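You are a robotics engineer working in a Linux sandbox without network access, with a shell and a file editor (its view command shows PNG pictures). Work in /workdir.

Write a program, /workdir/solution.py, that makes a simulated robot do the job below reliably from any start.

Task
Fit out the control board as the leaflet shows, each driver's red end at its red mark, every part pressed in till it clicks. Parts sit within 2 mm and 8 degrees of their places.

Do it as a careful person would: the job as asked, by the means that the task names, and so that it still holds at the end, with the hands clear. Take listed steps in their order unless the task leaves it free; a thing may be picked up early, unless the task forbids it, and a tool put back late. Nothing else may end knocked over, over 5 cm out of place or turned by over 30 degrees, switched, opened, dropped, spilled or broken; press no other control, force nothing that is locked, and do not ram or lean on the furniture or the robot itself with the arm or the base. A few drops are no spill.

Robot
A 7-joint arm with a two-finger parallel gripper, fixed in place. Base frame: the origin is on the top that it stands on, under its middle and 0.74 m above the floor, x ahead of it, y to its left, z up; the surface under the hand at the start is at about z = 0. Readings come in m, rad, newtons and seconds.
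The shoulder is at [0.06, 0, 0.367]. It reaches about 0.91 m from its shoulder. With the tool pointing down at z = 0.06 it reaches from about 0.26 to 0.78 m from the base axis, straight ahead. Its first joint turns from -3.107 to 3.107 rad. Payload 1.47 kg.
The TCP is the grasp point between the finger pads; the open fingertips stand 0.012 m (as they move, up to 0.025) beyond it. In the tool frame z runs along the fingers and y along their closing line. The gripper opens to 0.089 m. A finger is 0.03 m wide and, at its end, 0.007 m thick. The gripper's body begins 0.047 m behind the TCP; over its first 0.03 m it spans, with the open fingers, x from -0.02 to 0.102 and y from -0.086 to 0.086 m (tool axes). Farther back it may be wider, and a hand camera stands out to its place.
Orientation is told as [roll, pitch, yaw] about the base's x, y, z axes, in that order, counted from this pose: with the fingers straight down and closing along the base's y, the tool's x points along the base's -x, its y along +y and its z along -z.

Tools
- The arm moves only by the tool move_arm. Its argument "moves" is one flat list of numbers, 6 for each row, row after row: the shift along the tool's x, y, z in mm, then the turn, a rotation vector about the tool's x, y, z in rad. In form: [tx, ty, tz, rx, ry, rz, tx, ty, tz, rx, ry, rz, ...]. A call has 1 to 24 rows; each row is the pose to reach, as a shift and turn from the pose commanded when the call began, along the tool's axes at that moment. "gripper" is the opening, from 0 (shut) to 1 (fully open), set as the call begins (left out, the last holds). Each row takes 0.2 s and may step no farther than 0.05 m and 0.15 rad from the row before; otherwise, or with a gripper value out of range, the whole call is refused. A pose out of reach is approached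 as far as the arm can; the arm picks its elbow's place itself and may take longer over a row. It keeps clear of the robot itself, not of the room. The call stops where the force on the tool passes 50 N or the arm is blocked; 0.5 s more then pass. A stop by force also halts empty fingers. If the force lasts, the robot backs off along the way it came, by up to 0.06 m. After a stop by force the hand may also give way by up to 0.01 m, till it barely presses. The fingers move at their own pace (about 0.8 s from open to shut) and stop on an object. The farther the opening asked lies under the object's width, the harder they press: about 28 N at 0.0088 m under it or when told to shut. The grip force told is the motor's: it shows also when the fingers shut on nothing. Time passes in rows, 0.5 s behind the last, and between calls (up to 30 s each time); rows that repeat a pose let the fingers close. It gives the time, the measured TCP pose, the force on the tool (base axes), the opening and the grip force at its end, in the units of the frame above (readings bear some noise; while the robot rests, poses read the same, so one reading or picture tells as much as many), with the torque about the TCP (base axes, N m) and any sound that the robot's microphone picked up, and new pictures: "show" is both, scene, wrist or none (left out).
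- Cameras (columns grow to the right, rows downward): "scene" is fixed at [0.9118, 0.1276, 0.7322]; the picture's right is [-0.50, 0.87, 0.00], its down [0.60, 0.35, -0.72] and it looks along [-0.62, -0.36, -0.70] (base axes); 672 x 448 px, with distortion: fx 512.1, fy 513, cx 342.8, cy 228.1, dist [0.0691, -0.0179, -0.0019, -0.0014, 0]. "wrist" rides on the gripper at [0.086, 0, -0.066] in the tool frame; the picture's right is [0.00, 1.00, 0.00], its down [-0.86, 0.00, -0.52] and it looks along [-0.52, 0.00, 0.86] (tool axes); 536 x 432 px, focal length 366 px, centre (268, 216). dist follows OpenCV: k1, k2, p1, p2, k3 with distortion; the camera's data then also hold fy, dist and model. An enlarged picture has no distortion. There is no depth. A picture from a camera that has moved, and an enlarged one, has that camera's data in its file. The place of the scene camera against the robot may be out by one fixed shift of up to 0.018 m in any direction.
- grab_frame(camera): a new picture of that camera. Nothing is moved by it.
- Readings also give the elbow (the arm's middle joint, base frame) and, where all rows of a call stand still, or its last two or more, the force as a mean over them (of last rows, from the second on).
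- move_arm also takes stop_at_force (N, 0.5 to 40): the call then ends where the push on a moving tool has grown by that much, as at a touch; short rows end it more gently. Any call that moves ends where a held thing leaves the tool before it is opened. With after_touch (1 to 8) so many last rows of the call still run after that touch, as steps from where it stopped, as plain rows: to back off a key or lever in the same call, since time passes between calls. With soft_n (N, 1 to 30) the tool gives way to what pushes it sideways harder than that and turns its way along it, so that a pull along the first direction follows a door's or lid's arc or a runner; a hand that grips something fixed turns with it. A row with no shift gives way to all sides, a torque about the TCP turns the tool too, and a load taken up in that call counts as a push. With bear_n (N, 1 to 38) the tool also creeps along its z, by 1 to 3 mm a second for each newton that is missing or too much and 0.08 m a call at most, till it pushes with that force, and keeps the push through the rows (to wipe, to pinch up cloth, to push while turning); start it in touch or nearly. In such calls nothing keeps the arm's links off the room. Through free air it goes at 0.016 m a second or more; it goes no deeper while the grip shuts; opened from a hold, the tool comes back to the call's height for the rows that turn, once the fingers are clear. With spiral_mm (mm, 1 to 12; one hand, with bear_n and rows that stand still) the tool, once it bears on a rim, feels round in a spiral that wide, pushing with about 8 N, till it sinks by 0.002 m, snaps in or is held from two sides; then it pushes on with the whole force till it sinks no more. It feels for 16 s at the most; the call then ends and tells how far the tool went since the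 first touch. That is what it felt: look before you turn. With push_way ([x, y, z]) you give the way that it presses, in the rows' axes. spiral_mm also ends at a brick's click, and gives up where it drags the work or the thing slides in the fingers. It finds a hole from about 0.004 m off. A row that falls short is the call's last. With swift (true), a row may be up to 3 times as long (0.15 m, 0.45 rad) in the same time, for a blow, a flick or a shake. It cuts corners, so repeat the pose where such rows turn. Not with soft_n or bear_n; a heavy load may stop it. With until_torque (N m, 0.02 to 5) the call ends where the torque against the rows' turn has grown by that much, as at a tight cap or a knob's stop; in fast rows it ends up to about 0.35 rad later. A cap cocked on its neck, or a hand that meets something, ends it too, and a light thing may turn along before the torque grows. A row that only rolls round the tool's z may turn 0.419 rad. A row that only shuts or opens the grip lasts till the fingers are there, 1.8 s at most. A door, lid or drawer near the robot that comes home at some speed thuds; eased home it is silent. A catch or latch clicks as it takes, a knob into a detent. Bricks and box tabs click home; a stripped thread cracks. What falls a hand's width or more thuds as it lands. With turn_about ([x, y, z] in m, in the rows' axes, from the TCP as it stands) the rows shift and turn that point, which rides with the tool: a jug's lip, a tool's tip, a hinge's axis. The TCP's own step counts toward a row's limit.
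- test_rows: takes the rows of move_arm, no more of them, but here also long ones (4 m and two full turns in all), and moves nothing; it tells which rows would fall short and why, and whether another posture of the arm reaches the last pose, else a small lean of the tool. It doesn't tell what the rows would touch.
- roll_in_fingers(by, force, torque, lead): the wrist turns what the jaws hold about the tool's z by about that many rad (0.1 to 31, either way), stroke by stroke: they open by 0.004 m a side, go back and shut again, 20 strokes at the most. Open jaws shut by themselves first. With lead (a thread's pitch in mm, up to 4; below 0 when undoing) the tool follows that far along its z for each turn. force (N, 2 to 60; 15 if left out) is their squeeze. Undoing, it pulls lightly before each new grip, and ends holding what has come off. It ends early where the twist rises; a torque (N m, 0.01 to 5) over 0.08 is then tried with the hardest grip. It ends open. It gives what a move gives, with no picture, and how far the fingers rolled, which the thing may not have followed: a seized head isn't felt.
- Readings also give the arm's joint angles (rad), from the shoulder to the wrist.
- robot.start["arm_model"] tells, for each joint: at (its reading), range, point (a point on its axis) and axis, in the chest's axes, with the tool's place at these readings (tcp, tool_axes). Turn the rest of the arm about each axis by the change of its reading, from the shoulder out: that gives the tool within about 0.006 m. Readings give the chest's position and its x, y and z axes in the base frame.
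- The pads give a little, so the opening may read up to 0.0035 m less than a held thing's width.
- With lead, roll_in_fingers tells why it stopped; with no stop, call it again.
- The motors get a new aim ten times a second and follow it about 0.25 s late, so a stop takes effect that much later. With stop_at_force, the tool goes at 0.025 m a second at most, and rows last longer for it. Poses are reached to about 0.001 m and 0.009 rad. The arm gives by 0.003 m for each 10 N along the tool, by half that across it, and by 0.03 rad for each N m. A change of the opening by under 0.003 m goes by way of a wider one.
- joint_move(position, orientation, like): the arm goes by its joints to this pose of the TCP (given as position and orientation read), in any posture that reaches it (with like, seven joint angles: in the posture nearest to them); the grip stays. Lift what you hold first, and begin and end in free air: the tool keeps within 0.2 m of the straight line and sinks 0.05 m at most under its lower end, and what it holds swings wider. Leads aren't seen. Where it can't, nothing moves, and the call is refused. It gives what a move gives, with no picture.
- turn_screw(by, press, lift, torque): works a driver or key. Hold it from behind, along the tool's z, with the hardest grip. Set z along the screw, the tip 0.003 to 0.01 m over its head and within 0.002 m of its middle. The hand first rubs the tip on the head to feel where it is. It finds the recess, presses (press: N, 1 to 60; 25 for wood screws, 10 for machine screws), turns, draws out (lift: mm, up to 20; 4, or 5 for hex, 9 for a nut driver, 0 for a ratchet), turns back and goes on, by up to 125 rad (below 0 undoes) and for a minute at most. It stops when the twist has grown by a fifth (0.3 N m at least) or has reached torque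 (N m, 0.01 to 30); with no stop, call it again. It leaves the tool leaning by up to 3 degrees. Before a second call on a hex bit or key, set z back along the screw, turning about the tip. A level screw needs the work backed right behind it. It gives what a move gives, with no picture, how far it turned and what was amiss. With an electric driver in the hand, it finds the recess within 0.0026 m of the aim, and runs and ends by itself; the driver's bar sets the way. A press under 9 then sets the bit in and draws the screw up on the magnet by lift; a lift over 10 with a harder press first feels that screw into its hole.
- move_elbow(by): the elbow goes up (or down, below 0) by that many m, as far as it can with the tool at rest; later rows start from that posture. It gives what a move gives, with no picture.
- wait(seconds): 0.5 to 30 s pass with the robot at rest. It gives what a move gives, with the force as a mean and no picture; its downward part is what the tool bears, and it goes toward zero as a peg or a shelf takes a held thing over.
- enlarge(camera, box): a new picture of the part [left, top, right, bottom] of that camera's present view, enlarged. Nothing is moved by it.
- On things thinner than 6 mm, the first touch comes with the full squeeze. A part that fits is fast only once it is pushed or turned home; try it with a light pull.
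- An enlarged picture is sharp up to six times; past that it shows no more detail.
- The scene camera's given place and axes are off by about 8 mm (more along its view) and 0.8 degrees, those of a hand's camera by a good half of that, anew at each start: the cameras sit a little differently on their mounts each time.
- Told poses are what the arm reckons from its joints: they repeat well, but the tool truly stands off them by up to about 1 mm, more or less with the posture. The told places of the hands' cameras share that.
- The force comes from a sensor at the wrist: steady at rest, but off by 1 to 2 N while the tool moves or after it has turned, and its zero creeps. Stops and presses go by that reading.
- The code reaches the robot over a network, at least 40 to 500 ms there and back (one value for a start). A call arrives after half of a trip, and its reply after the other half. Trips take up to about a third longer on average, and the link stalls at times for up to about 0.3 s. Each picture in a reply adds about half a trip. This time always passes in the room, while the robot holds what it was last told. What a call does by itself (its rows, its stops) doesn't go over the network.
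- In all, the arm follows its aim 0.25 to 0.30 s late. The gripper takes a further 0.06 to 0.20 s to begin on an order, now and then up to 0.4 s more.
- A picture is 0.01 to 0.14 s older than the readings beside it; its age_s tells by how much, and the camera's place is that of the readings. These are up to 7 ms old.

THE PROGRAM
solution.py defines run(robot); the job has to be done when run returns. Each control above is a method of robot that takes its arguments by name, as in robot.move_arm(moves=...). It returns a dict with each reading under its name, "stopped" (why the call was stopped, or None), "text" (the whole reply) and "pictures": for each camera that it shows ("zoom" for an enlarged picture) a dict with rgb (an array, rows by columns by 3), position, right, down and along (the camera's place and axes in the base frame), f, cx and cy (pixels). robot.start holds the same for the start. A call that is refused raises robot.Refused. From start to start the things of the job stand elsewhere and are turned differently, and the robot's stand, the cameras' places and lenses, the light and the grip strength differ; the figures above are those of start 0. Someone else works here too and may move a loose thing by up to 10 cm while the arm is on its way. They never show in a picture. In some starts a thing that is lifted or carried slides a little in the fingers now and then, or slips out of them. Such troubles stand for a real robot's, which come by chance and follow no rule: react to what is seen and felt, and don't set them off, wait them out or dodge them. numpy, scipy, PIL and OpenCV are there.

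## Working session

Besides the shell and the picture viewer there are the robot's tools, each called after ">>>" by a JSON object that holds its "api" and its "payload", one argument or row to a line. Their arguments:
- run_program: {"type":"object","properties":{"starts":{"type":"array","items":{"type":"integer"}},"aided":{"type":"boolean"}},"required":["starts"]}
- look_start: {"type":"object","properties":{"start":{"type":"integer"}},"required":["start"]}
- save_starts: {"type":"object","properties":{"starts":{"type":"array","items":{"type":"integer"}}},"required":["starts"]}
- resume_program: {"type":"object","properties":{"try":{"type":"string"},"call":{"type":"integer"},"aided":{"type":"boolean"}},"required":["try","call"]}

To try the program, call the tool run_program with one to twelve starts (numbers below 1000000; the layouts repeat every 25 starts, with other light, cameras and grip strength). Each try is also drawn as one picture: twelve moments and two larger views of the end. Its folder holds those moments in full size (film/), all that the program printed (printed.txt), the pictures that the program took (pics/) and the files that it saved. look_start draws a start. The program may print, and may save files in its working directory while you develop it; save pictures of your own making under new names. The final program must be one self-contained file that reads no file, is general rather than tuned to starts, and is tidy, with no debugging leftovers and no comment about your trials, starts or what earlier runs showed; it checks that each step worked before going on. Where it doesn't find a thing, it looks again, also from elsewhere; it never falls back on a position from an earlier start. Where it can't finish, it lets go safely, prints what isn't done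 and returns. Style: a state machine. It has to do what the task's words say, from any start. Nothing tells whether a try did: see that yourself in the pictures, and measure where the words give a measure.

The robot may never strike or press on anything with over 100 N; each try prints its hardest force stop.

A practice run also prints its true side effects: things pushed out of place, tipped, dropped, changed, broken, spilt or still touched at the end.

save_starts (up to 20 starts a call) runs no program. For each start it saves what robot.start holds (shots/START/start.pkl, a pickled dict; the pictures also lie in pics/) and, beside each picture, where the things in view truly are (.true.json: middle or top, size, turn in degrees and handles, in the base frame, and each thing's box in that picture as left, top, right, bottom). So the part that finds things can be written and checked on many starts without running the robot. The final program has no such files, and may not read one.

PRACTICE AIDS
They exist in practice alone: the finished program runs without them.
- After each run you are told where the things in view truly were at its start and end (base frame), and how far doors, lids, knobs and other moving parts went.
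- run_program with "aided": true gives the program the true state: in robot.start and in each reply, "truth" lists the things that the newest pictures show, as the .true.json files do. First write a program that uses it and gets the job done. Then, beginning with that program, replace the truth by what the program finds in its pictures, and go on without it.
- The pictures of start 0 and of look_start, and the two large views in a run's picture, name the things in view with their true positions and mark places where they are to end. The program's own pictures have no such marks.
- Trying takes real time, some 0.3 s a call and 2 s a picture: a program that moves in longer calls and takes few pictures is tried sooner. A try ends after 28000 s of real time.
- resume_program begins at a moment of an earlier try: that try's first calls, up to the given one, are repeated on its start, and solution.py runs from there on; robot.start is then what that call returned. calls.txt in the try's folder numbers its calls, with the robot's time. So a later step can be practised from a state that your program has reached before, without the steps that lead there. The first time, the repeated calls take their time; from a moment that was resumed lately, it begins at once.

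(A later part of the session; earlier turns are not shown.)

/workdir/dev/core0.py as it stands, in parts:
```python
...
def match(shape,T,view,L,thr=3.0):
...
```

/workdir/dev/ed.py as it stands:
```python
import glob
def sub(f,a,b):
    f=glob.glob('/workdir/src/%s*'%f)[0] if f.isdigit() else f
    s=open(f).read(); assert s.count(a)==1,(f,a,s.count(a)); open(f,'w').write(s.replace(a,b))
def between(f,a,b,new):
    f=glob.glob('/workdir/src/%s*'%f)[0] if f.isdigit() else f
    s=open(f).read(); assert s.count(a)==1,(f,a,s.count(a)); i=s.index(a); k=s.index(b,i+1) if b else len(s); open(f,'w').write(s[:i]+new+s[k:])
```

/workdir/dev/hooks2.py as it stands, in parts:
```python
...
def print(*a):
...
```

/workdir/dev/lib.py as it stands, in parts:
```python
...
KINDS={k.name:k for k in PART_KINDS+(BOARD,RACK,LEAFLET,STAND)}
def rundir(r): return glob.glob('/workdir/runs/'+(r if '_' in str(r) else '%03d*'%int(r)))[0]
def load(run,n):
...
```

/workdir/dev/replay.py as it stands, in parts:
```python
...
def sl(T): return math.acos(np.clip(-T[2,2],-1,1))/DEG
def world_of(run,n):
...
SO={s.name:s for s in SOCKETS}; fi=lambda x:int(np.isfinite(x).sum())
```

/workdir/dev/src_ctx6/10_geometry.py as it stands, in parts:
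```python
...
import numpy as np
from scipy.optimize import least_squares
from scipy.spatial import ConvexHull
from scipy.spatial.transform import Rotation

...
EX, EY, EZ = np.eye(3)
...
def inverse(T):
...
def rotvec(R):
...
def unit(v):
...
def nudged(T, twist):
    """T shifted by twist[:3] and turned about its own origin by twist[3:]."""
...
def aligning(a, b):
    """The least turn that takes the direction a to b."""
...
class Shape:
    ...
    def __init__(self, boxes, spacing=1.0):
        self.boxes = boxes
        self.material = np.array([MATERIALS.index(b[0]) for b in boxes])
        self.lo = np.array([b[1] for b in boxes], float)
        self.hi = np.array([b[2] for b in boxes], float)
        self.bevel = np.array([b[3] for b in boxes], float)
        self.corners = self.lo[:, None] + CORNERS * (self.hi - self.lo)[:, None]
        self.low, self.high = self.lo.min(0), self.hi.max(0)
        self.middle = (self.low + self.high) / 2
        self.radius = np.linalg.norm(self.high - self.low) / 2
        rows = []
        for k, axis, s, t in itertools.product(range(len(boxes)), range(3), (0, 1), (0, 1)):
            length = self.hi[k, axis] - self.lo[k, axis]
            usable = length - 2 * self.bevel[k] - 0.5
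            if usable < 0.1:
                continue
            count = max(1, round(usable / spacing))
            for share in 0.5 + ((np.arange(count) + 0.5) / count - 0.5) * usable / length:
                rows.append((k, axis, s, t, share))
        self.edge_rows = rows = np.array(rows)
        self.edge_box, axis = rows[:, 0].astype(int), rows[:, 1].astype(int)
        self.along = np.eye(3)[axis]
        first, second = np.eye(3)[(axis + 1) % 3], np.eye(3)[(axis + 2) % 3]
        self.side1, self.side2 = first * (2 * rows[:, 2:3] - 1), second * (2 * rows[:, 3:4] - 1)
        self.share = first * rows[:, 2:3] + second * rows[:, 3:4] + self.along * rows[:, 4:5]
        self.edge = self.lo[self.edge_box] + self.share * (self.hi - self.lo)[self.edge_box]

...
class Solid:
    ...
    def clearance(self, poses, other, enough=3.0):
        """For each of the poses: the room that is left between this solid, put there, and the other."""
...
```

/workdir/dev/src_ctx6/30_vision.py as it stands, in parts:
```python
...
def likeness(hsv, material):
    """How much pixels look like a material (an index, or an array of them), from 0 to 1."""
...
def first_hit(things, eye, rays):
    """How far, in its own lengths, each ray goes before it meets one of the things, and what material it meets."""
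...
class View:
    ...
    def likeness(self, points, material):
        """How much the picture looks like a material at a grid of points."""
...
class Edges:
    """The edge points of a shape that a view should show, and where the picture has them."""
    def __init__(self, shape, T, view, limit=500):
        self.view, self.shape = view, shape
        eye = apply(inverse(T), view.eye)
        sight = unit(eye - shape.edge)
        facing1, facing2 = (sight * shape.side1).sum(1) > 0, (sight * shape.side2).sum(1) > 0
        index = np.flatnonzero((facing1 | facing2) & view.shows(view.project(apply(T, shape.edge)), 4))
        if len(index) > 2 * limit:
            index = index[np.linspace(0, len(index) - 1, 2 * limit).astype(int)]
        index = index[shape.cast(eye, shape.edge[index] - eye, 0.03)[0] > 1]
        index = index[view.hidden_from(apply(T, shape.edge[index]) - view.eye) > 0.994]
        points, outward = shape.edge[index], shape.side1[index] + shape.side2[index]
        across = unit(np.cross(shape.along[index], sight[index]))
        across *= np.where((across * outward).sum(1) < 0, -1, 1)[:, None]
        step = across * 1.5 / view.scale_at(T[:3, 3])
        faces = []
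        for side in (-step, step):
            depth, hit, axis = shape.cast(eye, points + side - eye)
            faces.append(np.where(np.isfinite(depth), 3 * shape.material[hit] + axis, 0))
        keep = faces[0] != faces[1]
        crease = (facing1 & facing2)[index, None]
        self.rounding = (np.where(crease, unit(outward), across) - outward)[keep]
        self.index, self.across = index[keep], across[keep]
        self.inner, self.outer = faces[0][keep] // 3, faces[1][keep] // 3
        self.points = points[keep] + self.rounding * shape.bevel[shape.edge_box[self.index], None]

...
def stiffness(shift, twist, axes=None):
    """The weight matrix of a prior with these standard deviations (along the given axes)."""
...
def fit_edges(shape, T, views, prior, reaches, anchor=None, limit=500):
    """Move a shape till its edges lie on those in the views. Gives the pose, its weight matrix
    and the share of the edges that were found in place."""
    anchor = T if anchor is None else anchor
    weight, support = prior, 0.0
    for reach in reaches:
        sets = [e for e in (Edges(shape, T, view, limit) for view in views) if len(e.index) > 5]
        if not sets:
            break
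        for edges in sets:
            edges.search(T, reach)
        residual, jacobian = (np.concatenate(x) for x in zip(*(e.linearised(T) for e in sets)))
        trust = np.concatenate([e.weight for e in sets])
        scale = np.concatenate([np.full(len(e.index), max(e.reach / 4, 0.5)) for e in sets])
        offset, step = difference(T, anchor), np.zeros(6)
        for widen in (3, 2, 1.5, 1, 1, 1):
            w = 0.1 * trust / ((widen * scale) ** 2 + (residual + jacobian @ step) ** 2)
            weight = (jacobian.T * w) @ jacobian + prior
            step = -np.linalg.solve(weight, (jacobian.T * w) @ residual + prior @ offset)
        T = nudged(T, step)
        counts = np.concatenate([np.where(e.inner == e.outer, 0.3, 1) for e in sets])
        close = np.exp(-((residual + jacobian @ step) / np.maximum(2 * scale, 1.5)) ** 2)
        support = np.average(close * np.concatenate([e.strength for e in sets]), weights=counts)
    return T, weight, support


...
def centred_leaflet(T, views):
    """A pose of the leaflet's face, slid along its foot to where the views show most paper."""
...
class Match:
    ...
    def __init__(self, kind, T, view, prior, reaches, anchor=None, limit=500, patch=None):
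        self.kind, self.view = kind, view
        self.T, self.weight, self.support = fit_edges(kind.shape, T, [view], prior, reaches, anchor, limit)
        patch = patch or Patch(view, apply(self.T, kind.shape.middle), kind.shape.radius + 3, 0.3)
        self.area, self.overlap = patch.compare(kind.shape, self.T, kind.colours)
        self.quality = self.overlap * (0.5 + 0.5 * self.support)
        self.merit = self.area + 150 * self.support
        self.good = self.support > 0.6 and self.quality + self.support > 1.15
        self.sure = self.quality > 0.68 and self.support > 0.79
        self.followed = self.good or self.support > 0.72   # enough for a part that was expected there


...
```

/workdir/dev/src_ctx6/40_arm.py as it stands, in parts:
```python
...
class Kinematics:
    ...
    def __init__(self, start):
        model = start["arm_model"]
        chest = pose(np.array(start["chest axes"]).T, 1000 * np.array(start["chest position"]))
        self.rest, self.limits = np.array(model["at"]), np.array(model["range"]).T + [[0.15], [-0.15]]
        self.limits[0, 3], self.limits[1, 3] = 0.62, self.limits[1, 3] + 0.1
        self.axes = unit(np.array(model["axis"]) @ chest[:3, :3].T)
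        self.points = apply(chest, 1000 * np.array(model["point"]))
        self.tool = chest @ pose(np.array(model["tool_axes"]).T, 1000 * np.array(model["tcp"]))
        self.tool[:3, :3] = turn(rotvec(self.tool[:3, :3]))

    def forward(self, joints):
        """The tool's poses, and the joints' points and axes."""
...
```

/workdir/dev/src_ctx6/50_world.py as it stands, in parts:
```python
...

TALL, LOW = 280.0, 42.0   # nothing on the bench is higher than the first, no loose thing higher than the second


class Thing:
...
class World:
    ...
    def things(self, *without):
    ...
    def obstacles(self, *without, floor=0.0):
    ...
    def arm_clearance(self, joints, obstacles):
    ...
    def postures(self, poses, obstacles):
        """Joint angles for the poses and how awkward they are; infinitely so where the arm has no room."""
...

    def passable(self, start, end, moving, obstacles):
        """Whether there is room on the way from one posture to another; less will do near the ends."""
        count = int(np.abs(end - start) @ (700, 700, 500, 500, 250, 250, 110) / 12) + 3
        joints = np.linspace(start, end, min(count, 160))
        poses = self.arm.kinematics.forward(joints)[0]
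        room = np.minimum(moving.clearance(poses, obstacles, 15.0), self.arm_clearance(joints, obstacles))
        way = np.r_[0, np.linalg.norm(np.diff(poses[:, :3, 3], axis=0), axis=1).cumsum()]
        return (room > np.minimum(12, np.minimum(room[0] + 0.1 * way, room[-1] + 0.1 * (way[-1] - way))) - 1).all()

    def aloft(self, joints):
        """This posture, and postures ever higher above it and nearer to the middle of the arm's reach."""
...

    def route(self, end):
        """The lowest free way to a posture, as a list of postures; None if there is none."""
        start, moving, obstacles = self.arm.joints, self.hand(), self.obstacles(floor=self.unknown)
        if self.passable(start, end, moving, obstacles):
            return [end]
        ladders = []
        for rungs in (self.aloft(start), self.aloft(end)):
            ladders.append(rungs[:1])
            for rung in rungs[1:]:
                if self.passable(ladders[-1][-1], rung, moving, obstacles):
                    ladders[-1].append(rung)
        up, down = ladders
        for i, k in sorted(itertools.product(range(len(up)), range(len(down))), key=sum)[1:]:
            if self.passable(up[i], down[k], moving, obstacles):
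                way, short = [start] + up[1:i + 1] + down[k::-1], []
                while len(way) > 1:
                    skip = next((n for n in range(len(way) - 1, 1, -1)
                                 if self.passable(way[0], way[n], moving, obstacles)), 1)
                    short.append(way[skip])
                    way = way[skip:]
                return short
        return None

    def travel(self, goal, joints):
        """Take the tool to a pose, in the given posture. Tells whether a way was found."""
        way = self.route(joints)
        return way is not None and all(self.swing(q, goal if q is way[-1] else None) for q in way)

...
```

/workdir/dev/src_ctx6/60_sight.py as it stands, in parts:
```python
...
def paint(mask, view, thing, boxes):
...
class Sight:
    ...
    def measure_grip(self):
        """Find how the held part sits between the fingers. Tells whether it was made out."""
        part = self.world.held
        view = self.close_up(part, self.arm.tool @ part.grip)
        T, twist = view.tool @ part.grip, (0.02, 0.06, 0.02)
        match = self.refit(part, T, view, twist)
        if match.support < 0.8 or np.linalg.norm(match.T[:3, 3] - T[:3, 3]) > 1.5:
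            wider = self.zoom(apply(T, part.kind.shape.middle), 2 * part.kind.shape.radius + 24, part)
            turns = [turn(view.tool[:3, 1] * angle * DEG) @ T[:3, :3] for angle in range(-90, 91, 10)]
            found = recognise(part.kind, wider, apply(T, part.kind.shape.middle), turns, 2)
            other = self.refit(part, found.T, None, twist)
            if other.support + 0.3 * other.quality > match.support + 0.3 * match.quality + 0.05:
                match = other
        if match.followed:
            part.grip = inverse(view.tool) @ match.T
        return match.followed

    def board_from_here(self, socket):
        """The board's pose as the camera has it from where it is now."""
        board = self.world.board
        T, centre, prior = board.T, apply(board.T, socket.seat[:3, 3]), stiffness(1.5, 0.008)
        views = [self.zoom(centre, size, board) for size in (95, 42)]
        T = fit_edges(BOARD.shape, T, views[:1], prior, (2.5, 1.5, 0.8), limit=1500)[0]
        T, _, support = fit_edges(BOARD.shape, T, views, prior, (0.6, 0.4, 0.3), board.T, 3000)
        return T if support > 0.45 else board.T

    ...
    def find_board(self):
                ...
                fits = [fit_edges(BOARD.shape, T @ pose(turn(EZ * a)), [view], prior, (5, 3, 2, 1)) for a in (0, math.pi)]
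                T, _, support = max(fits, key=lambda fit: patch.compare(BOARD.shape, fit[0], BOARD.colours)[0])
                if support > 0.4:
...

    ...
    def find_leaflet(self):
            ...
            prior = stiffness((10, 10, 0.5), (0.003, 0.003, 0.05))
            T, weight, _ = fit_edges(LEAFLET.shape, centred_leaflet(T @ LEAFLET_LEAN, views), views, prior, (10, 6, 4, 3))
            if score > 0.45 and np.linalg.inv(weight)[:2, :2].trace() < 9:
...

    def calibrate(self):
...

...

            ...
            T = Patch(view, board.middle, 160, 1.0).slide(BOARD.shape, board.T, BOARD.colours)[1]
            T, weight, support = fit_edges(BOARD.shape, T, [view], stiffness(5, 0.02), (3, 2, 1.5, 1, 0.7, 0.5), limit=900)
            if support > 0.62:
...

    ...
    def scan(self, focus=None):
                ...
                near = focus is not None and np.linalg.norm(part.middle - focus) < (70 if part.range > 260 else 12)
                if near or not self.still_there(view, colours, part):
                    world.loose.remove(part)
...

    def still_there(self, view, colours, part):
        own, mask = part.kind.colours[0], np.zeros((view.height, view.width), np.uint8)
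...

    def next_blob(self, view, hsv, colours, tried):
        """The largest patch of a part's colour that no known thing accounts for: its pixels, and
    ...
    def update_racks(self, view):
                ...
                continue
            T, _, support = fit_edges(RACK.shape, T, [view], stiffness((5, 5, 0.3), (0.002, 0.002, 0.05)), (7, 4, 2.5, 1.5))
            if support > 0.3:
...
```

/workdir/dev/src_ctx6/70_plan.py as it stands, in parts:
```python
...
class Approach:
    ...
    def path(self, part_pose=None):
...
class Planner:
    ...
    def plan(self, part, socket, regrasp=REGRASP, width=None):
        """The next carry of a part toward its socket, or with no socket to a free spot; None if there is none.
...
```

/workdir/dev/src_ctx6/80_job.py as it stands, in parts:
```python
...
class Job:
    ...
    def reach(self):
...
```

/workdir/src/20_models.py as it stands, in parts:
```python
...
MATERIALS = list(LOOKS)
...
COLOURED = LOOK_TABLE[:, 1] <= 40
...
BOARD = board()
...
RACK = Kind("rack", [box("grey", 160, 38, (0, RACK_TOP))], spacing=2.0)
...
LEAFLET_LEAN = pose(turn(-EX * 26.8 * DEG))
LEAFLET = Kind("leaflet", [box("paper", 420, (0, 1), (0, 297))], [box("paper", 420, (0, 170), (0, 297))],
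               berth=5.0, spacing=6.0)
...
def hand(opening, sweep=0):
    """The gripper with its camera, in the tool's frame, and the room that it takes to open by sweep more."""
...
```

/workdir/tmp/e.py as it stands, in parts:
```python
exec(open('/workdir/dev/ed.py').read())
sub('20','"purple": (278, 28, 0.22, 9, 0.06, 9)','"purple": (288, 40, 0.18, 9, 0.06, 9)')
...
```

```bash
cd /workdir; cat dev/mo.py dev/replay.py dev/lib.py; SC=0.62 python3 dev/mo.py 021_start5 4 8 19 23 28 71 101 103 104
```

```text
import sys,glob,cv2,numpy as np,os
# usage: [CROP=] [SC=] mo.py run cols (numbers | pattern)...  -> tmp/a.png
run=glob.glob('runs/'+sys.argv[1]+'*')[0]; cols=int(sys.argv[2]); fs=[]
for a in sys.argv[3:]:
    if a.isdigit(): fs+=sorted(glob.glob(f'{run}/dbg/{int(a):03d}_*.jpg'))
    elif '-' in a and a.replace('-','').isdigit():
        for k in range(int(a.split('-')[0]),int(a.split('-')[1])+1): fs+=sorted(glob.glob(f'{run}/dbg/{k:03d}_*.jpg'))
    else: fs+=sorted(glob.glob(f'{run}/dbg/*{a}*.jpg'))
C=int(os.environ.get('CROP',0)); SC=float(os.environ.get('SC',1)); ims=[]
for f in fs:
    a=cv2.imread(f)[:432,:536]; im=np.zeros((432,536,3),np.uint8); im[:a.shape[0],:a.shape[1]]=a
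    if C: t=im[:20,:C].copy(); im=im[216-C//2:216+C//2,268-C//2:268+C//2].copy(); im[:20]=t
    if SC!=1: im=cv2.resize(im,None,fx=SC,fy=SC,interpolation=cv2.INTER_AREA)
    ims.append(im)
while len(ims)%cols: ims.append(np.zeros_like(ims[0]))
cv2.imwrite('tmp/a.png',np.vstack([np.hstack(ims[i:i+cols]) for i in range(0,len(ims),cols)]))
exec(open('/workdir/dev/lib.py').read())
class R: pass
def sl(T): return math.acos(np.clip(-T[2,2],-1,1))/DEG
def world_of(run,n):
    s=int(rundir(run).split('start')[1])%25
    r=R(); r.start=pickle.load(open(f'/workdir/shots/{s}/start.pkl','rb')); w=World(Arm(r)); w.unknown=LOW
    d=pickle.load(open(f'{rundir(run)}/dbg/{n:03d}.pkl','rb'))
    for k,T in d['things']:
        if k=='board': w.board=Thing(BOARD,T)
        elif k=='leaflet': w.leaflet=Thing(LEAFLET,T)
        elif k=='rack': w.racks.append(Thing(RACK,T))
        elif k=='stray': w.strays.append(Thing(Kind('stray',[box('none',20,20,(0,25))],spacing=100.),T))
        elif k!='stand':
            so=[so for so in SOCKETS if so.kind.name==k and any(np.abs(S-T).max()<1e-3 for S in w.seats(so))]
            if so: w.seated[so[0]]=Thing(KINDS[k],T)
            else: w.loose.append(Thing(KINDS[k],T))
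    return w
SO={s.name:s for s in SOCKETS}; fi=lambda x:int(np.isfinite(x).sum())
import glob,pickle,time,sys,os,json
for _f in sorted(glob.glob('/workdir/src/*.py')): exec(compile(open(_f).read(),_f,'exec'))
np.set_printoptions(precision=2,suppress=True,linewidth=170)
KINDS={k.name:k for k in PART_KINDS+(BOARD,RACK,LEAFLET,STAND)}
def rundir(r): return glob.glob('/workdir/runs/'+(r if '_' in str(r) else '%03d*'%int(r)))[0]
def load(run,n):
    d=pickle.load(open(f'{rundir(run)}/dbg/{n:03d}.pkl','rb')); T=d['T']
    v=View(dict(rgb=cv2.imdecode(d['rgb'],1),right=T[:3,0],down=T[:3,1],along=T[:3,2],position=T[:3,3]/1000,f=d['f'],cx=d['centre'][0]+.5,cy=d['centre'][1]+.5),None,d['gains'])
    v.told=d['told']; v.tool=v.told@inverse(CAMERA)
    v.hiding=[Thing(Kind(nm,b,spacing=100.) if b else KINDS[nm],T) for nm,T,b in d['hiding']]
    return v,d
def draw(view,items,k=1,C=0,text=''):
    im=np.ascontiguousarray((255*np.clip(view.rgb*(view.gains/255),0,1)**.75).astype('u1'))
    if k!=1: im=cv2.resize(im,None,fx=k,fy=k,interpolation=cv2.INTER_CUBIC)
    for shape,T in items:
        e=Edges(shape,T,view,5000)
        for p in (view.project(apply(T,e.points))+.5)*k-.5: cv2.circle(im,tuple(int(round(v*16)) for v in p),10,(255,0,255),-1,cv2.LINE_AA,4)
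    out=np.zeros((432*k,536*k,3),'u1'); im=im[:432*k,:536*k]; out[:im.shape[0],:im.shape[1]]=im
    if C: out=out[(216-C//2)*k:(216+C//2)*k,(268-C//2)*k:(268+C//2)*k].copy()
    cv2.putText(out,text,(3,14),0,0.5,(255,255,0),1); return out
def sheet(ims,cols,name='tmp/a.png',sc=1):
    ims=list(ims)
    while len(ims)%cols: ims.append(0*ims[0])
    im=np.vstack([np.hstack(ims[i:i+cols]) for i in range(0,len(ims),cols)])[:,:,::-1]
    cv2.imwrite(name,im if sc==1 else cv2.resize(im,None,fx=sc,fy=sc,interpolation=cv2.INTER_AREA))
def fitdims(build,P0,views,Ts,reaches=(1,.7,.5,.35,.25,.25),sig=1.0,zsig=1.5,spacing=0.7,priors=None):
    """fit named dims of a boxes() builder to views, each with own pose"""
    keys=list(P0); p0=np.array([P0[k] for k in keys],float); p=p0.copy(); Ts=list(Ts); T0=list(Ts); n=len(p)
    mk=lambda p:build(type('o',(),dict(zip(keys,p))))
    for reach in reaches:
        sh=Shape(mk(p),spacing); H=np.eye(n)/sig**2; g=(p-p0)/sig**2; keep=[]
        dlo=[];dhi=[];db=[]
        for i in range(n):
            q=p.copy(); q[i]+=1e-3; B=mk(q); dlo.append((np.array([b[1] for b in B])-sh.lo)/1e-3); dhi.append((np.array([b[2] for b in B])-sh.hi)/1e-3); db.append((np.array([b[3] for b in B])-sh.bevel)/1e-3)
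        dlo,dhi,db=map(np.array,(dlo,dhi,db))
        for k,v in enumerate(views):
            pr=stiffness((2,2,zsig),0.05,v.T[:3,:3]) if priors is None else priors[k]
            Ts[k]=T=fit_edges(sh,Ts[k],[v],pr,(reach,),T0[k],2000)[0]
            e=Edges(sh,T,v,2000)
            if len(e.index)<6: continue
            e.search(T,reach); r,J=e.linearised(T); b=sh.edge_box[e.index]; s=sh.share[e.index]
            dP=dlo[:,b]*(1-s)+dhi[:,b]*s+e.rounding*db[:,b,None]
            Jd=np.einsum('pnk,nk->np',dP,J[:,:3]@T[:3,:3]); w=0.1*e.weight/(max(e.reach/4,.5)**2+r**2)
            A=(J.T*w)@J+pr; Bm=(J.T*w)@Jd; gp=(J.T*w)@r+pr@difference(T,T0[k])
            H+=(Jd.T*w)@Jd-Bm.T@np.linalg.solve(A,Bm); g+=(Jd.T*w)@r-Bm.T@np.linalg.solve(A,gp)
        p=p-np.linalg.solve(H,g)
    print({k:(round(float(a),2),round(float(s),2)) for k,a,s in zip(keys,p,np.sqrt(np.diag(np.linalg.inv(H))))})
    return Shape(mk(p),spacing),Ts
def unpack(d):
    T=d['T']
    v=View(dict(rgb=cv2.imdecode(d['rgb'],1),right=T[:3,0],down=T[:3,1],along=T[:3,2],position=T[:3,3]/1000,f=d['f'],cx=d['centre'][0]+.5,cy=d['centre'][1]+.5),None,d['gains'])
    v.told=d['told']; v.tool=v.told@inverse(CAMERA)
    v.hiding=[Thing(Kind(nm,b,spacing=100.) if b else KINDS[nm],T) for nm,T,b in d['hiding']]
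    return v
def fitshared(build,P0,groups,reaches=(1.5,1,.7,.5,.35,.25,.25),sig=1.0,vs=0.2,spacing=0.7):
    """groups: [T, views]; shared pose per group, small shift per view"""
    keys=list(P0); p0=np.array([P0[k] for k in keys],float); p=p0.copy(); n=len(p); mk=lambda p:build(type('o',(),dict(zip(keys,p))))
    Ts=[g[0] for g in groups]; S=[np.zeros((len(g[1]),3)) for g in groups]; N=n+6*len(groups)+3*sum(len(s) for s in S)
    for reach in reaches:
      for it in range(2):
        sh=Shape(mk(p),spacing); H=np.eye(N)*1e-3; g=np.zeros(N); H[:n,:n]=np.eye(n)/sig**2; g[:n]=(p-p0)/sig**2; dlo=[];dhi=[];db=[]
        for i in range(n):
            q=p.copy(); q[i]+=1e-3; B=mk(q); dlo.append((np.array([b[1] for b in B])-sh.lo)/1e-3); dhi.append((np.array([b[2] for b in B])-sh.hi)/1e-3); db.append((np.array([b[3] for b in B])-sh.bevel)/1e-3)
        dlo,dhi,db=map(np.array,(dlo,dhi,db)); o=n+6*len(groups); idx=[]
        for k,(_,views) in enumerate(groups):
            for j,v in enumerate(views):
                H[o:o+3,o:o+3]+=np.eye(3)/vs**2; g[o:o+3]+=S[k][j]/vs**2; T=shifted(Ts[k],S[k][j]); e=Edges(sh,T,v,2000); idx.append((k,j,o)); o+=3
                if len(e.index)<6: continue
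                e.search(T,reach); r,J=e.linearised(T); b=sh.edge_box[e.index]; s=sh.share[e.index]
                Jd=np.einsum('pnk,nk->np',dlo[:,b]*(1-s)+dhi[:,b]*s+e.rounding*db[:,b,None],J[:,:3]@T[:3,:3]); w=0.1*e.weight/(max(e.reach/4,.5)**2+r**2)
                A=np.c_[Jd,J,J[:,:3]]; ix=np.r_[:n,n+6*k:n+6*k+6,o-3:o]; H[np.ix_(ix,ix)]+=(A.T*w)@A; g[ix]+=(A.T*w)@r
        d=-np.linalg.solve(H,g); p=p+d[:n]; Ts=[nudged(T,d[n+6*k:n+6*k+6]) for k,T in enumerate(Ts)]
        for k,j,o in idx: S[k][j]+=d[o:o+3]
    print({k:(round(float(a),2),round(float(s),2)) for k,a,s in zip(keys,p,np.sqrt(np.diag(np.linalg.inv(H))))}); print('view shifts rms',np.concatenate(S).std(0),'lowest',[round(apply(T,sh.corners.reshape(-1,3))[:,2].min(),2) for T in Ts])
    return Shape(mk(p),spacing),Ts,S
def partgroups(name):
    return [[T,[unpack(v) for v in vs]] for f in sorted(glob.glob('/workdir/runs/018*/parts.pkl')) for k,T,vs in pickle.load(open(f,'rb')) if k==name]
```

View /workdir/tmp/a.png

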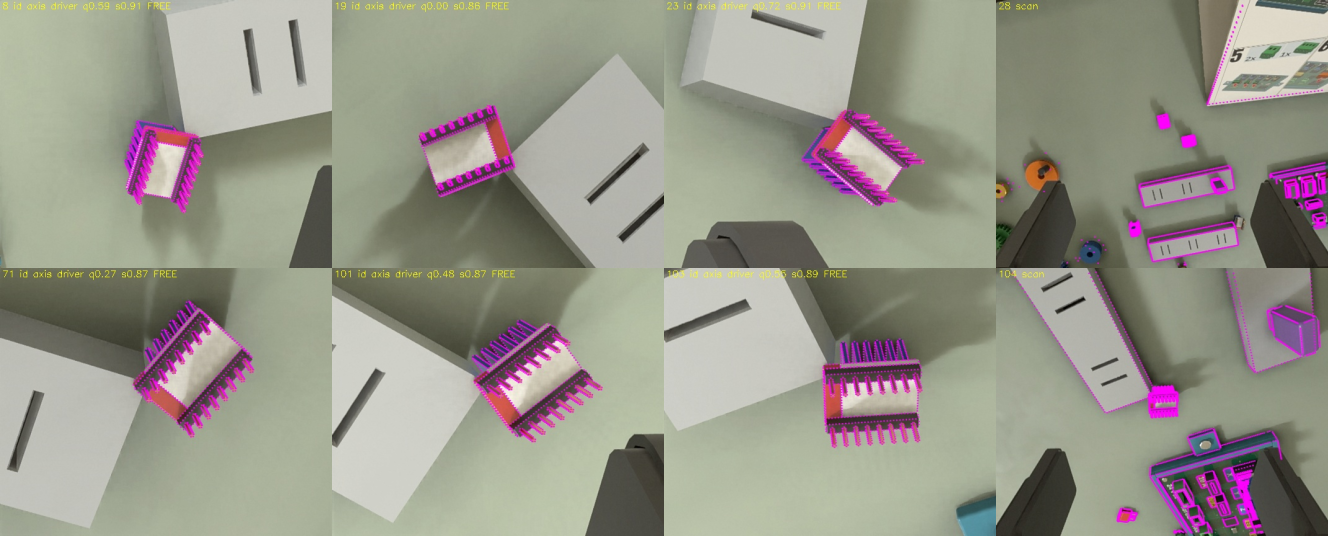

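```bash
cd /workdir; export OMP_NUM_THREADS=1 OPENBLAS_NUM_THREADS=1; cat > tmp/rt.py <<'E'
exec(open('/workdir/dev/replay.py').read())
w=world_of('021_start0',65); v,d=load('021_start0',68)
part=min(w.loose,key=lambda p:np.linalg.norm(p.middle-[-67,-478,7])); w.loose.remove(part); w.held=part; part.grip=inverse(v.tool)@d['pose']
w.arm.joints=np.array([-1.31,0.44,-0.05,2.47,1.24,-0.64,-0.32]); w.arm.opening=14
print(w.arm.kinematics.limits, w.arm.kinematics.forward(w.arm.joints[None])[0][0][:3,3], v.tool[:3,3])
P=Planner(w); c=P.plan(part,SO['Z'],2.0,13.9); print(c.leaving.joints,c.leaving.part_pose[:3,3])
print(w.route(c.leaving.joints))
mv,ob=w.hand(),w.obstacles(floor=w.unknown)
for nm,q in (('start',w.arm.joints),('end',c.leaving.joints)):
    L=w.aloft(q)
    for a,b in zip([q]+L,L):
        T=w.arm.kinematics.forward(b[None])[0]; print(nm,b,T[0,:3,3],'sl %.0f'%sl(T[0]),mv.clearance(T,ob,15.),w.arm_clearance(b[None],ob),w.passable(a,b,mv,ob))
E
python3 tmp/rt.py; SC=0.62 python3 dev/mo.py 021_start9 4 168-174 175
```

```text
[[-2.9  -1.87 -2.9   0.62 -2.9  -1.51 -2.9 ]
 [ 2.9   1.91  2.9   3.11  2.9   2.96  2.9 ]] [ -45.34 -460.64  165.81] [ -47.63 -459.85   76.  ]
[-0.08  0.68  0.    1.85  0.    1.26 -0.06] [430.52 -31.14   6.1 ]
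[array([-1.74,  0.25,  0.28,  2.05,  2.31, -0.65, -1.66]), array([-0.08, -0.28,  0.  ,  2.17,  0.  ,  1.24, -0.06]), array([-0.08,  0.68,  0.  ,  1.85,  0.  ,  1.26, -0.06])]
start [-1.31  0.44 -0.05  2.47  1.24 -0.64 -0.32] [ -45.34 -460.64  165.81] sl 44 [15.] [140.39] True
start [-1.3   0.33 -0.04  2.43  1.46 -0.62 -0.58] [ -45.35 -460.63  205.77] sl 44 [15.] [158.33] True
start [-1.74  0.25  0.28  2.05  2.31 -0.65 -1.66] [ -45.29 -460.61  255.71] sl 31 [15.] [173.59] True
start [-2.01  0.31  0.43  1.61  2.75 -1.05 -2.25] [ -45.31 -460.62  345.78] sl 17 [15.] [120.04] True
start [-2.06  0.59  0.48  1.14  2.88 -1.47 -2.42] [ -45.32 -460.58  379.97] sl 0 [15.] [65.51] True
end [-0.08  0.68  0.    1.85  0.    1.26 -0.06] [454.64 -30.37  84.95] sl 37 [6.9] [111.94] True
end [-0.08  0.59  0.    1.86  0.    1.34 -0.06] [454.64 -30.37 124.95] sl 37 [15.] [151.94] True
end [-0.08  0.33  0.    2.06  0.    1.21 -0.06] [454.65 -30.37 174.95] sl 26 [15.] [208.64] True
end [-0.08  0.03  0.    2.16  0.    1.21 -0.06] [454.65 -30.37 264.95] sl 15 [15.] [134.16] True
end [-0.08 -0.28  0.    2.17  0.    1.24 -0.06] [454.65 -30.37 380.  ] sl 0 [15.] [64.72] True
```

View /workdir/tmp/a.png

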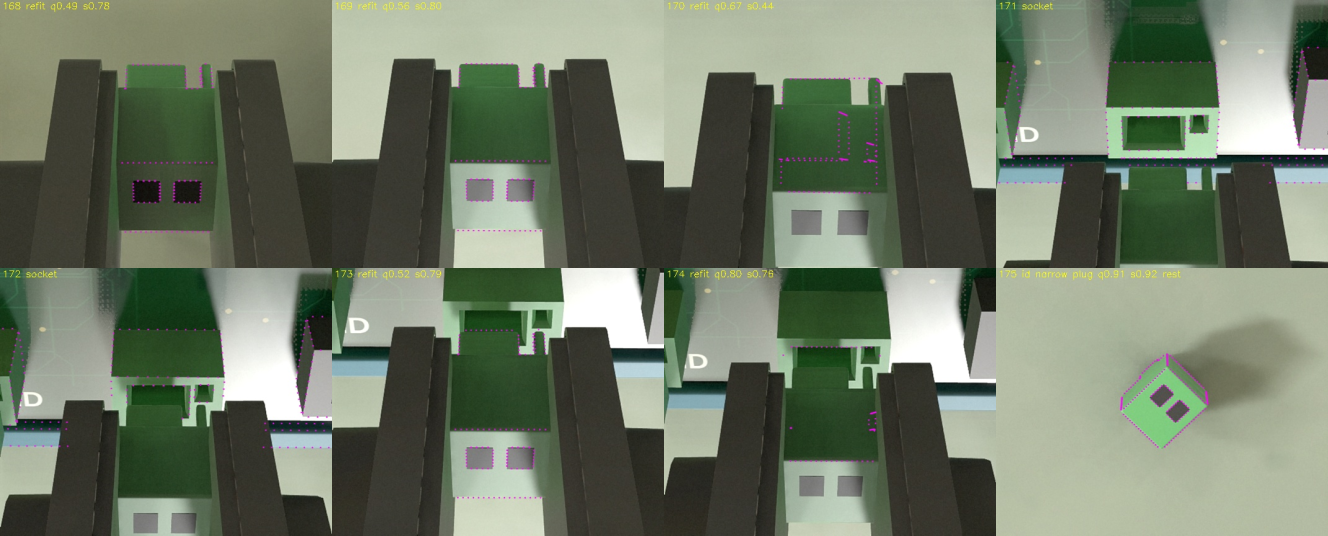

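```bash
cd /workdir; export OMP_NUM_THREADS=1 OPENBLAS_NUM_THREADS=1; cat > tmp/el.py <<'E'
exec(open('/workdir/dev/replay.py').read())
import collections
L=collections.defaultdict(list)
for run in ['021_start0','021_start5','021_start6','021_start7','021_start9','021_start16','019_start8','019_start12']:
    for f in sorted(glob.glob(rundir(run)+'/dbg/*_refit.jpg')):
        n=int(os.path.basename(f)[:3]); v,d=load(run,n); k=KINDS[d['kind']]
        e=Edges(k.shape,d['pose'],v,5000); c=np.where(e.inner==e.outer,0.3,1).sum()*0.7
        L[k.name].append((round(c),run[4:],n))
for k,l in L.items(): l.sort(); print(k,len(l),l[:6],'median',l[len(l)//2][0])
E
python3 tmp/el.py; cat dev/plantest.py | head -40; grep -c . tmp/all.txt; head -c 900 tmp/all.txt
```

```text
axis driver 208 [(66, 'start16', 28), (66, 'start16', 29), (66, 'start16', 32), (66, 'start16', 33), (66, 'start16', 34), (66, 'start16', 35)] median 347
extruder driver 131 [(157, 'start16', 99), (164, 'start16', 97), (178, 'start16', 98), (179, 'start16', 100), (179, 'start16', 101), (197, 'start16', 96)] median 338
yellow fuse 135 [(49, 'start8', 149), (49, 'start8', 150), (49, 'start8', 151), (49, 'start8', 152), (49, 'start8', 153), (49, 'start8', 156)] median 85
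red fuse 109 [(58, 'start16', 155), (58, 'start16', 156), (65, 'start16', 154), (67, 'start0', 150), (67, 'start12', 132), (67, 'start16', 157)] median 91
narrow plug 160 [(0, 'start0', 175), (20, 'start5', 200), (31, 'start9', 174), (58, 'start16', 178), (61, 'start9', 170), (65, 'start9', 145)] median 98
wide plug 74 [(76, 'start6', 182), (114, 'start5', 237), (114, 'start5', 238), (114, 'start5', 241), (114, 'start5', 242), (114, 'start5', 243)] median 195
relay 85 [(63, 'start12', 179), (63, 'start9', 207), (63, 'start9', 208), (64, 'start9', 211), (65, 'start12', 180), (65, 'start12', 183)] median 91
stick 72 [(32, 'start8', 284), (33, 'start6', 203), (33, 'start8', 280), (34, 'start5', 266), (34, 'start5', 269), (34, 'start6', 204)] median 77
exec(open('dev/lib.py').read())
import re
class R: pass
def layout(s):
    st=pickle.load(open(f'shots/{s}/start.pkl','rb')); r=R(); r.start=st
    arm=Arm(r); w=World(arm); w.unknown=0; th={}
    for f in glob.glob(f'shots/{s}/pics/*.true.json'):
        for t in json.load(open(f))['things']:
            if 'centre' in t: th[(t['name'],tuple(t['centre']))]=t
    sc=View(st['pictures']['scene'],gains=TABLE_COLOUR.mean()*255/np.median(st['pictures']['scene']['rgb'])); sc.hiding=[w.stand]
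    B=find_footprints(BOARD,[sc],(60,0),700,np.arange(0,180,5)*DEG,4.0)[0][1]; nf=0
    for t in th.values():
        c=1000*np.array(t['centre']); y=t['yaw']*DEG; n=t['name']
        if 'leaflet' in n:
            w.leaflet=Thing(LEAFLET,flat_pose(*c[:2],y)@pose(None,(0,-96.5,0))@LEAFLET_LEAN)
            if (c-B[:3,3])@B[:3,1]<0: B=B@flat_pose(0,0,math.pi)
        elif n=='module rack': w.racks.append(Thing(RACK,flat_pose(*c[:2],y)))
        else:
            K={'axis driver':AXIS_DRIVER,'extruder driver':EXTRUDER_DRIVER,'bed relay':RELAY,'firmware stick':STICK,'narrow terminal plug':NARROW_PLUG,'wide terminal plug':WIDE_PLUG,'blade fuse':(RED_FUSE,YELLOW_FUSE)[nf%2]}.get(n)
            if K is None: continue
            nf+=n=='blade fuse'
            rest=min(K.rests,key=lambda r:abs(math.acos(np.clip(r[0][2,2],-1,1))/DEG-t['tilt'])+0.1*abs((r[0][2,:3]*K.shape.middle).sum()+r[0][2,3]-c[2]))[0]
            T=flat_pose(0,0,y-heading(rest[:3,0]))@rest; m=apply(T,K.shape.middle); dz=c[2]-m[2]
            w.loose.append(Thing(K,shifted(T,[c[0]-m[0],c[1]-m[1],dz if dz>2.5 else 0])))
    w.board=Thing(BOARD,B); return w
def sl(T): return math.acos(np.clip(-T[2,2],-1,1))/DEG
if __name__=='__main__':
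  t=time.time(); print([(k.name,len(grasps_of(k).cost)) for k in PART_KINDS],'%.1f'%(time.time()-t))
  for s in map(int,sys.argv[1:]):
    w=layout(s); P=Planner(w); out=[]; t=time.time()
    for so in SOCKETS:
        ps=[p for p in w.loose if p.kind is so.kind]
        if not ps: w.seated[so]=Thing(so.kind,w.seats(so)[0]); continue
        p=min(ps,key=lambda p:np.linalg.norm(p.middle-w.board.middle)); txt=''
        for n in range(6):
            r=P.plan(p,so)
            if r is None:
                t1=time.time(); k=P.rake(p)
                if k:
                    (a,b,c),j=k; d=c[:3,3]-b[:3,3]; r0=np.linalg.norm(p.middle[:2]-[60,0]); p.T=shifted(p.T,d-8*unit(d))
480
== start 0 [0.2765, -0.2506, 0.2893] [0.0, 0.0, 0.0] scene [0.9118 0.1276 0.7322] 365.5
   axis driver              0.421  -0.397  0.012 r=0.58 yaw  -165 tilt   0 [0.015, 0.02, 0.023]
   axis driver              0.434  -0.238  0.007 r=0.49 yaw  -180 tilt  99 [0.015, 0.02, 0.023]
   axis driver              0.606  -0.075  0.020 r=0.61 yaw  -150 tilt   0 [0.015, 0.02, 0.023]
   bed relay                0.151  -0.068  0.012 r=0.17 yaw  -105 tilt   0 [0.029, 0.013, 0.023]
   blade fuse               0.195  -0.423  0.002 r=0.47 yaw    57 tilt  87 [0.019, 0.005, 0.019]
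   blade fuse               0.295  -0.416  0.002 r=0.51 yaw    15 tilt  87 [0.019, 0.005, 0.019]
   control board leaflet    0.267  -0.561  0.133 r=0.62 yaw  -179 tilt   0 [0.42, 0.193, 0.265]
   extruder driver          0.475  -0.245  0.012 r=0.53 yaw  -141 tilt   0 [0.015, 0.02, 0.023]
   extruder driver          0.643  -0.296
```

```bash
cd /workdir; export OMP_NUM_THREADS=1 OPENBLAS_NUM_THREADS=1; grep -n "fit_edges" src/*.py | grep -v ")\[0\]" ; python3 - <<'E'
exec(open('/workdir/dev/ed.py').read())
sub('10','        self.boxes = boxes\n        self.material','        self.boxes, self.spacing = boxes, spacing\n        self.material')
sub('10','from scipy.optimize import least_squares\n','from scipy.optimize import least_squares\nfrom scipy.sparse.csgraph import dijkstra\n')
sub('30','''        if len(index) > 2 * limit:
            index''','''        self.spacing = shape.spacing * max(len(index) / (2 * limit), 1)
        if len(index) > 2 * limit:
            index''')
sub('30','''Gives the pose, its weight matrix
    and the share of the edges that were found in place."""''','''Gives the pose, its weight matrix,
    the share of the edges that were found in place, and the length of all that should show."""''')
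sub('30','weight, support = prior, 0.0','weight, support, length = prior, 0.0, 0.0')
sub('30','counts = np.concatenate([np.where(e.inner == e.outer, 0.3, 1) for e in sets])','lengths = np.concatenate([np.where(e.inner == e.outer, 0.3, 1) * e.spacing for e in sets])')
sub('30','''        support = np.average(close * np.concatenate([e.strength for e in sets]), weights=counts)
    return T, weight, support''','''        support, length = np.average(close * np.concatenate([e.strength for e in sets]), weights=lengths, returned=True)
    return T, weight, support, length''')
sub('30','self.T, self.weight, self.support = fit_edges','self.T, _, self.support, length = fit_edges')
sub('30','''        self.merit = self.area + 150 * self.support
        self.good = self.support > 0.6 and self.quality + self.support > 1.15
''','''        self.evidence = self.support * length / (length + 20)   # a few edges prove little
        self.merit = self.area + 170 * self.evidence
        self.good = self.support > 0.6 and self.quality + self.support > 1.15 or self.evidence > 0.75
''')
sub('60','if other.support + 0.3 * other.quality > match.support + 0.3 * match.quality + 0.05:','if other.evidence + 0.2 * other.quality > match.evidence + 0.2 * match.quality + 0.04:')
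sub('60','T, _, support = fit_edges(BOARD.shape, T, views, prior, (0.6','T, _, support, _ = fit_edges(BOARD.shape, T, views, prior, (0.6')
sub('60','T, _, support = max(fits','T, _, support, _ = max(fits')
sub('60','T, weight, _ = fit_edges(LEAFLET.shape, centred_leaflet(T @ LEAFLET_LEAN, views), views, prior, (10, 6, 4, 3))','T, weight, *_ = fit_edges(LEAFLET.shape, centred_leaflet(T @ LEAFLET_LEAN, views), views, prior, (10, 6, 4, 3))')
sub('60','T, weight, support = fit_edges(BOARD.shape, T, [view], stiffness(5, 0.02), (3, 2, 1.5, 1, 0.7, 0.5), limit=900)','T, weight, support, _ = fit_edges(BOARD.shape, T, [view], stiffness(5, 0.02), (3, 2, 1.5, 1, 0.7, 0.5), limit=900)')
sub('60','T, _, support = fit_edges(RACK.shape','T, _, support, _ = fit_edges(RACK.shape')
between('60','    def still_there(','    def next_blob(','''    def still_there(self, view, hsv, part):
        """Whether a picture shows the part's colours where they should be, or else cannot show them."""
        mask = np.zeros((view.height, view.width), np.uint8)
        paint(mask, view, part, np.s_[:])
        x, y = np.argwhere(mask)[:, ::-1].T
        rays = view.rays(np.c_[x, y])
        depth, material = first_hit([part], view.eye, rays)
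        weight = np.where(COLOURED[material], 1.0, 0.3) * (np.isfinite(depth) & (material != MATERIALS.index("metal")))
        shown = weight * (first_hit(self.world.things(part), view.eye, rays)[0] > 0.97 * depth)
        return shown.sum() <= 0.4 * weight.sum() or np.average(likeness(hsv[y, x], material), weights=shown) > 0.3

''')
sub('60','not self.still_there(view, colours, part)','not self.still_there(view, hsv, part)')
between('50','    def route(','    def travel(','''    def route(self, end):
        """The shortest free way to a posture, as a list of postures; None if there is none."""
        start, moving, obstacles = self.arm.joints, self.hand(), self.obstacles(floor=self.unknown)
        if self.passable(start, end, moving, obstacles):
            return [end]
        stops = [start, end]
        for joints in (start, end):
            rungs = np.array(self.aloft(joints))
            room = self.room(rungs, moving, obstacles)
            stops += list(rungs[1:][room[1:] > min(room[0], 8) - 1])
        lengths = np.abs(np.array(stops)[:, None] - stops) @ SWEEPS + 150
        free = functools.lru_cache(maxsize=None)(lambda a, b: self.passable(stops[a], stops[b], moving, obstacles))
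        while (onward := dijkstra(lengths, indices=1, return_predecessors=True)[1])[0] >= 0:
            a, way = 0, []
            while a != 1 and free(a, onward[a]):
                a = onward[a]
                way.append(stops[a])
            if a == 1:
                return way
            lengths[onward[a], a] = np.inf
        return None

''')
between('50','    def passable(','    def route(','''    def room(self, joints, moving, obstacles):
        """The room that the arm and the hand have in each of the postures."""
        poses = self.arm.kinematics.forward(joints)[0]
        return np.minimum(moving.clearance(poses, obstacles, 15.0), self.arm_clearance(joints, obstacles))

    def passable(self, start, end, moving, obstacles):
        """Whether there is room on the way from one posture to another; less will do near the ends."""
        joints = np.linspace(start, end, min(int(np.abs(end - start) @ SWEEPS / 12) + 3, 160))
        room, places = self.room(joints, moving, obstacles), self.arm.kinematics.forward(joints)[0][:, :3, 3]
        way = np.r_[0, np.linalg.norm(np.diff(places, axis=0), axis=1).cumsum()]
        return (room > np.minimum(12, np.minimum(room[0] + 0.1 * way, room[-1] + 0.1 * (way[-1] - way))) - 1).all()

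    def aloft(self, joints):
        """This posture, and postures ever higher above it and nearer to the middle of the arm's reach."""
        kinematics, found = self.arm.kinematics, [joints]
        T = kinematics.forward(joints[None])[0][0]
        radial = (T[:3, 3] - kinematics.points[0]) * [1, 1, 0]
        inward = unit(radial) * np.clip(np.linalg.norm(radial), 330, 500) - radial
        upright, top = rotvec(aligning(T[:3, 2], -EZ)), max(380 - T[2, 3], 190)
        for rise, share, alike in ((40, 0, True), (90, 0, True), (90, 0.3, True), (top, 0.2, True), (180, 0.6, True),
                                   (top, 1, True), (180, 0.6, False), (top, 1, False)):
            goal = nudged(T, np.r_[rise * EZ + share * inward, share * upright])
            (higher,), (awkward,) = kinematics.inverse(goal[None], near=found[-1] if alike else None)
            if np.isfinite(awkward):
                found.append(higher)
        return found

''')
sub('50','no loose thing higher than the second\n','no loose thing higher than the second\nSWEEPS = np.array([700, 700, 500, 500, 250, 250, 110])   # how far, at most, one rad of each joint moves the hand\n')
sub('40','self.limits[1, 3] + 0.1','self.limits[1, 3] + 0.05')
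E
grep -n "\.weight\b" src/60*.py src/80*.py dev/hooks*.py
cat > tmp/rt.py <<'E'
exec(open('/workdir/dev/replay.py').read())
w=world_of('021_start0',65); v,d=load('021_start0',68)
part=min(w.loose,key=lambda p:np.linalg.norm(p.middle-[-67,-478,7])); w.loose.remove(part); w.held=part; part.grip=inverse(v.tool)@d['pose']
w.arm.joints=w.postures(v.tool[None],w.obstacles())[0][0]; w.arm.opening=14; print(w.arm.joints)
P=Planner(w); c=P.plan(part,SO['Z'],2.0,13.9); print(c.leaving.joints,c.leaving.part_pose[:3,3])
t=time.time(); r=w.route(c.leaving.joints); print(time.time()-t)
for q in r or []: T=w.arm.kinematics.forward(q[None])[0][0]; print(q,T[:3,3],sl(T))
mv,ob=w.hand(),w.obstacles(floor=w.unknown)
for q in w.aloft(w.arm.joints): T=w.arm.kinematics.forward(q[None])[0][0]; print('  ',q,T[:3,3],'%.0f'%sl(T),w.room(q[None],mv,ob))
E
python3 tmp/rt.py
```

```text
src/30_vision.py:174:def fit_edges(shape, T, views, prior, reaches, anchor=None, limit=500):
src/30_vision.py:315:        self.T, self.weight, self.support = fit_edges(kind.shape, T, [view], prior, reaches, anchor, limit)
src/60_sight.py:100:        T, _, support = fit_edges(BOARD.shape, T, views, prior, (0.6, 0.4, 0.3), board.T, 3000)
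src/60_sight.py:144:                fits = [fit_edges(BOARD.shape, T @ pose(turn(EZ * a)), [view], prior, (5, 3, 2, 1)) for a in (0, math.pi)]
src/60_sight.py:172:            T, weight, _ = fit_edges(LEAFLET.shape, centred_leaflet(T @ LEAFLET_LEAN, views), views, prior, (10, 6, 4, 3))
src/60_sight.py:195:            T, weight, support = fit_edges(BOARD.shape, T, [view], stiffness(5, 0.02), (3, 2, 1.5, 1, 0.7, 0.5), limit=900)
src/60_sight.py:369:            T, _, support = fit_edges(RACK.shape, T, [view], stiffness((5, 5, 0.3), (0.002, 0.002, 0.05)), (7, 4, 2.5, 1.5))
[-0.71  0.79 -0.75  2.37 -2.19  0.58 -2.92]
[-0.08  0.68  0.    1.85  0.    1.26 -0.06] [430.52 -31.14   6.1 ]
1.134692668914795
[-1.8  -0.02  0.    1.91 -0.    1.25  0.56] [ -47.68 -459.78  380.  ] 1.7075472925031877e-06
[-0.08  0.68  0.    1.85  0.    1.26 -0.06] [454.64 -30.37  84.95] 37.2356235789568
   [-0.71  0.79 -0.75  2.37 -2.19  0.58 -2.92] [ -47.68 -459.78   75.76] 62 [5.03]
   [-0.51  0.79 -0.98  2.41 -2.21  0.44 -2.91] [ -47.7  -459.78  115.74] 62 [15.]
   [-0.31  0.8  -1.23  2.43 -2.25  0.27 -2.91] [ -47.7  -459.78  165.74] 62 [15.]
   [-0.53  0.66 -1.21  2.25 -2.48 -0.09 -2.91] [ -47.67 -459.76  165.76] 43 [15.]
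   [-0.1   0.73 -1.88  2.06 -2.65 -0.55 -2.88] [ -47.7  -459.82  379.97] 50 [15.]
   [-0.74  0.55 -1.22  1.91 -2.67 -0.68 -2.91] [ -47.63 -459.73  255.78] 25 [15.]
   [-1.36  0.66 -0.85  1.16 -2.66 -1.51 -2.91] [ -47.62 -459.63  379.89] 0 [15.]
   [-1.77 -0.07  0.01  2.46 -0.58  0.45  1.09] [ -47.69 -459.78  255.78] 25 [15.]
   [-1.8  -0.02  0.    1.91 -0.    1.25  0.56] [ -47.68 -459.78  380.  ] 0 [15.]
```

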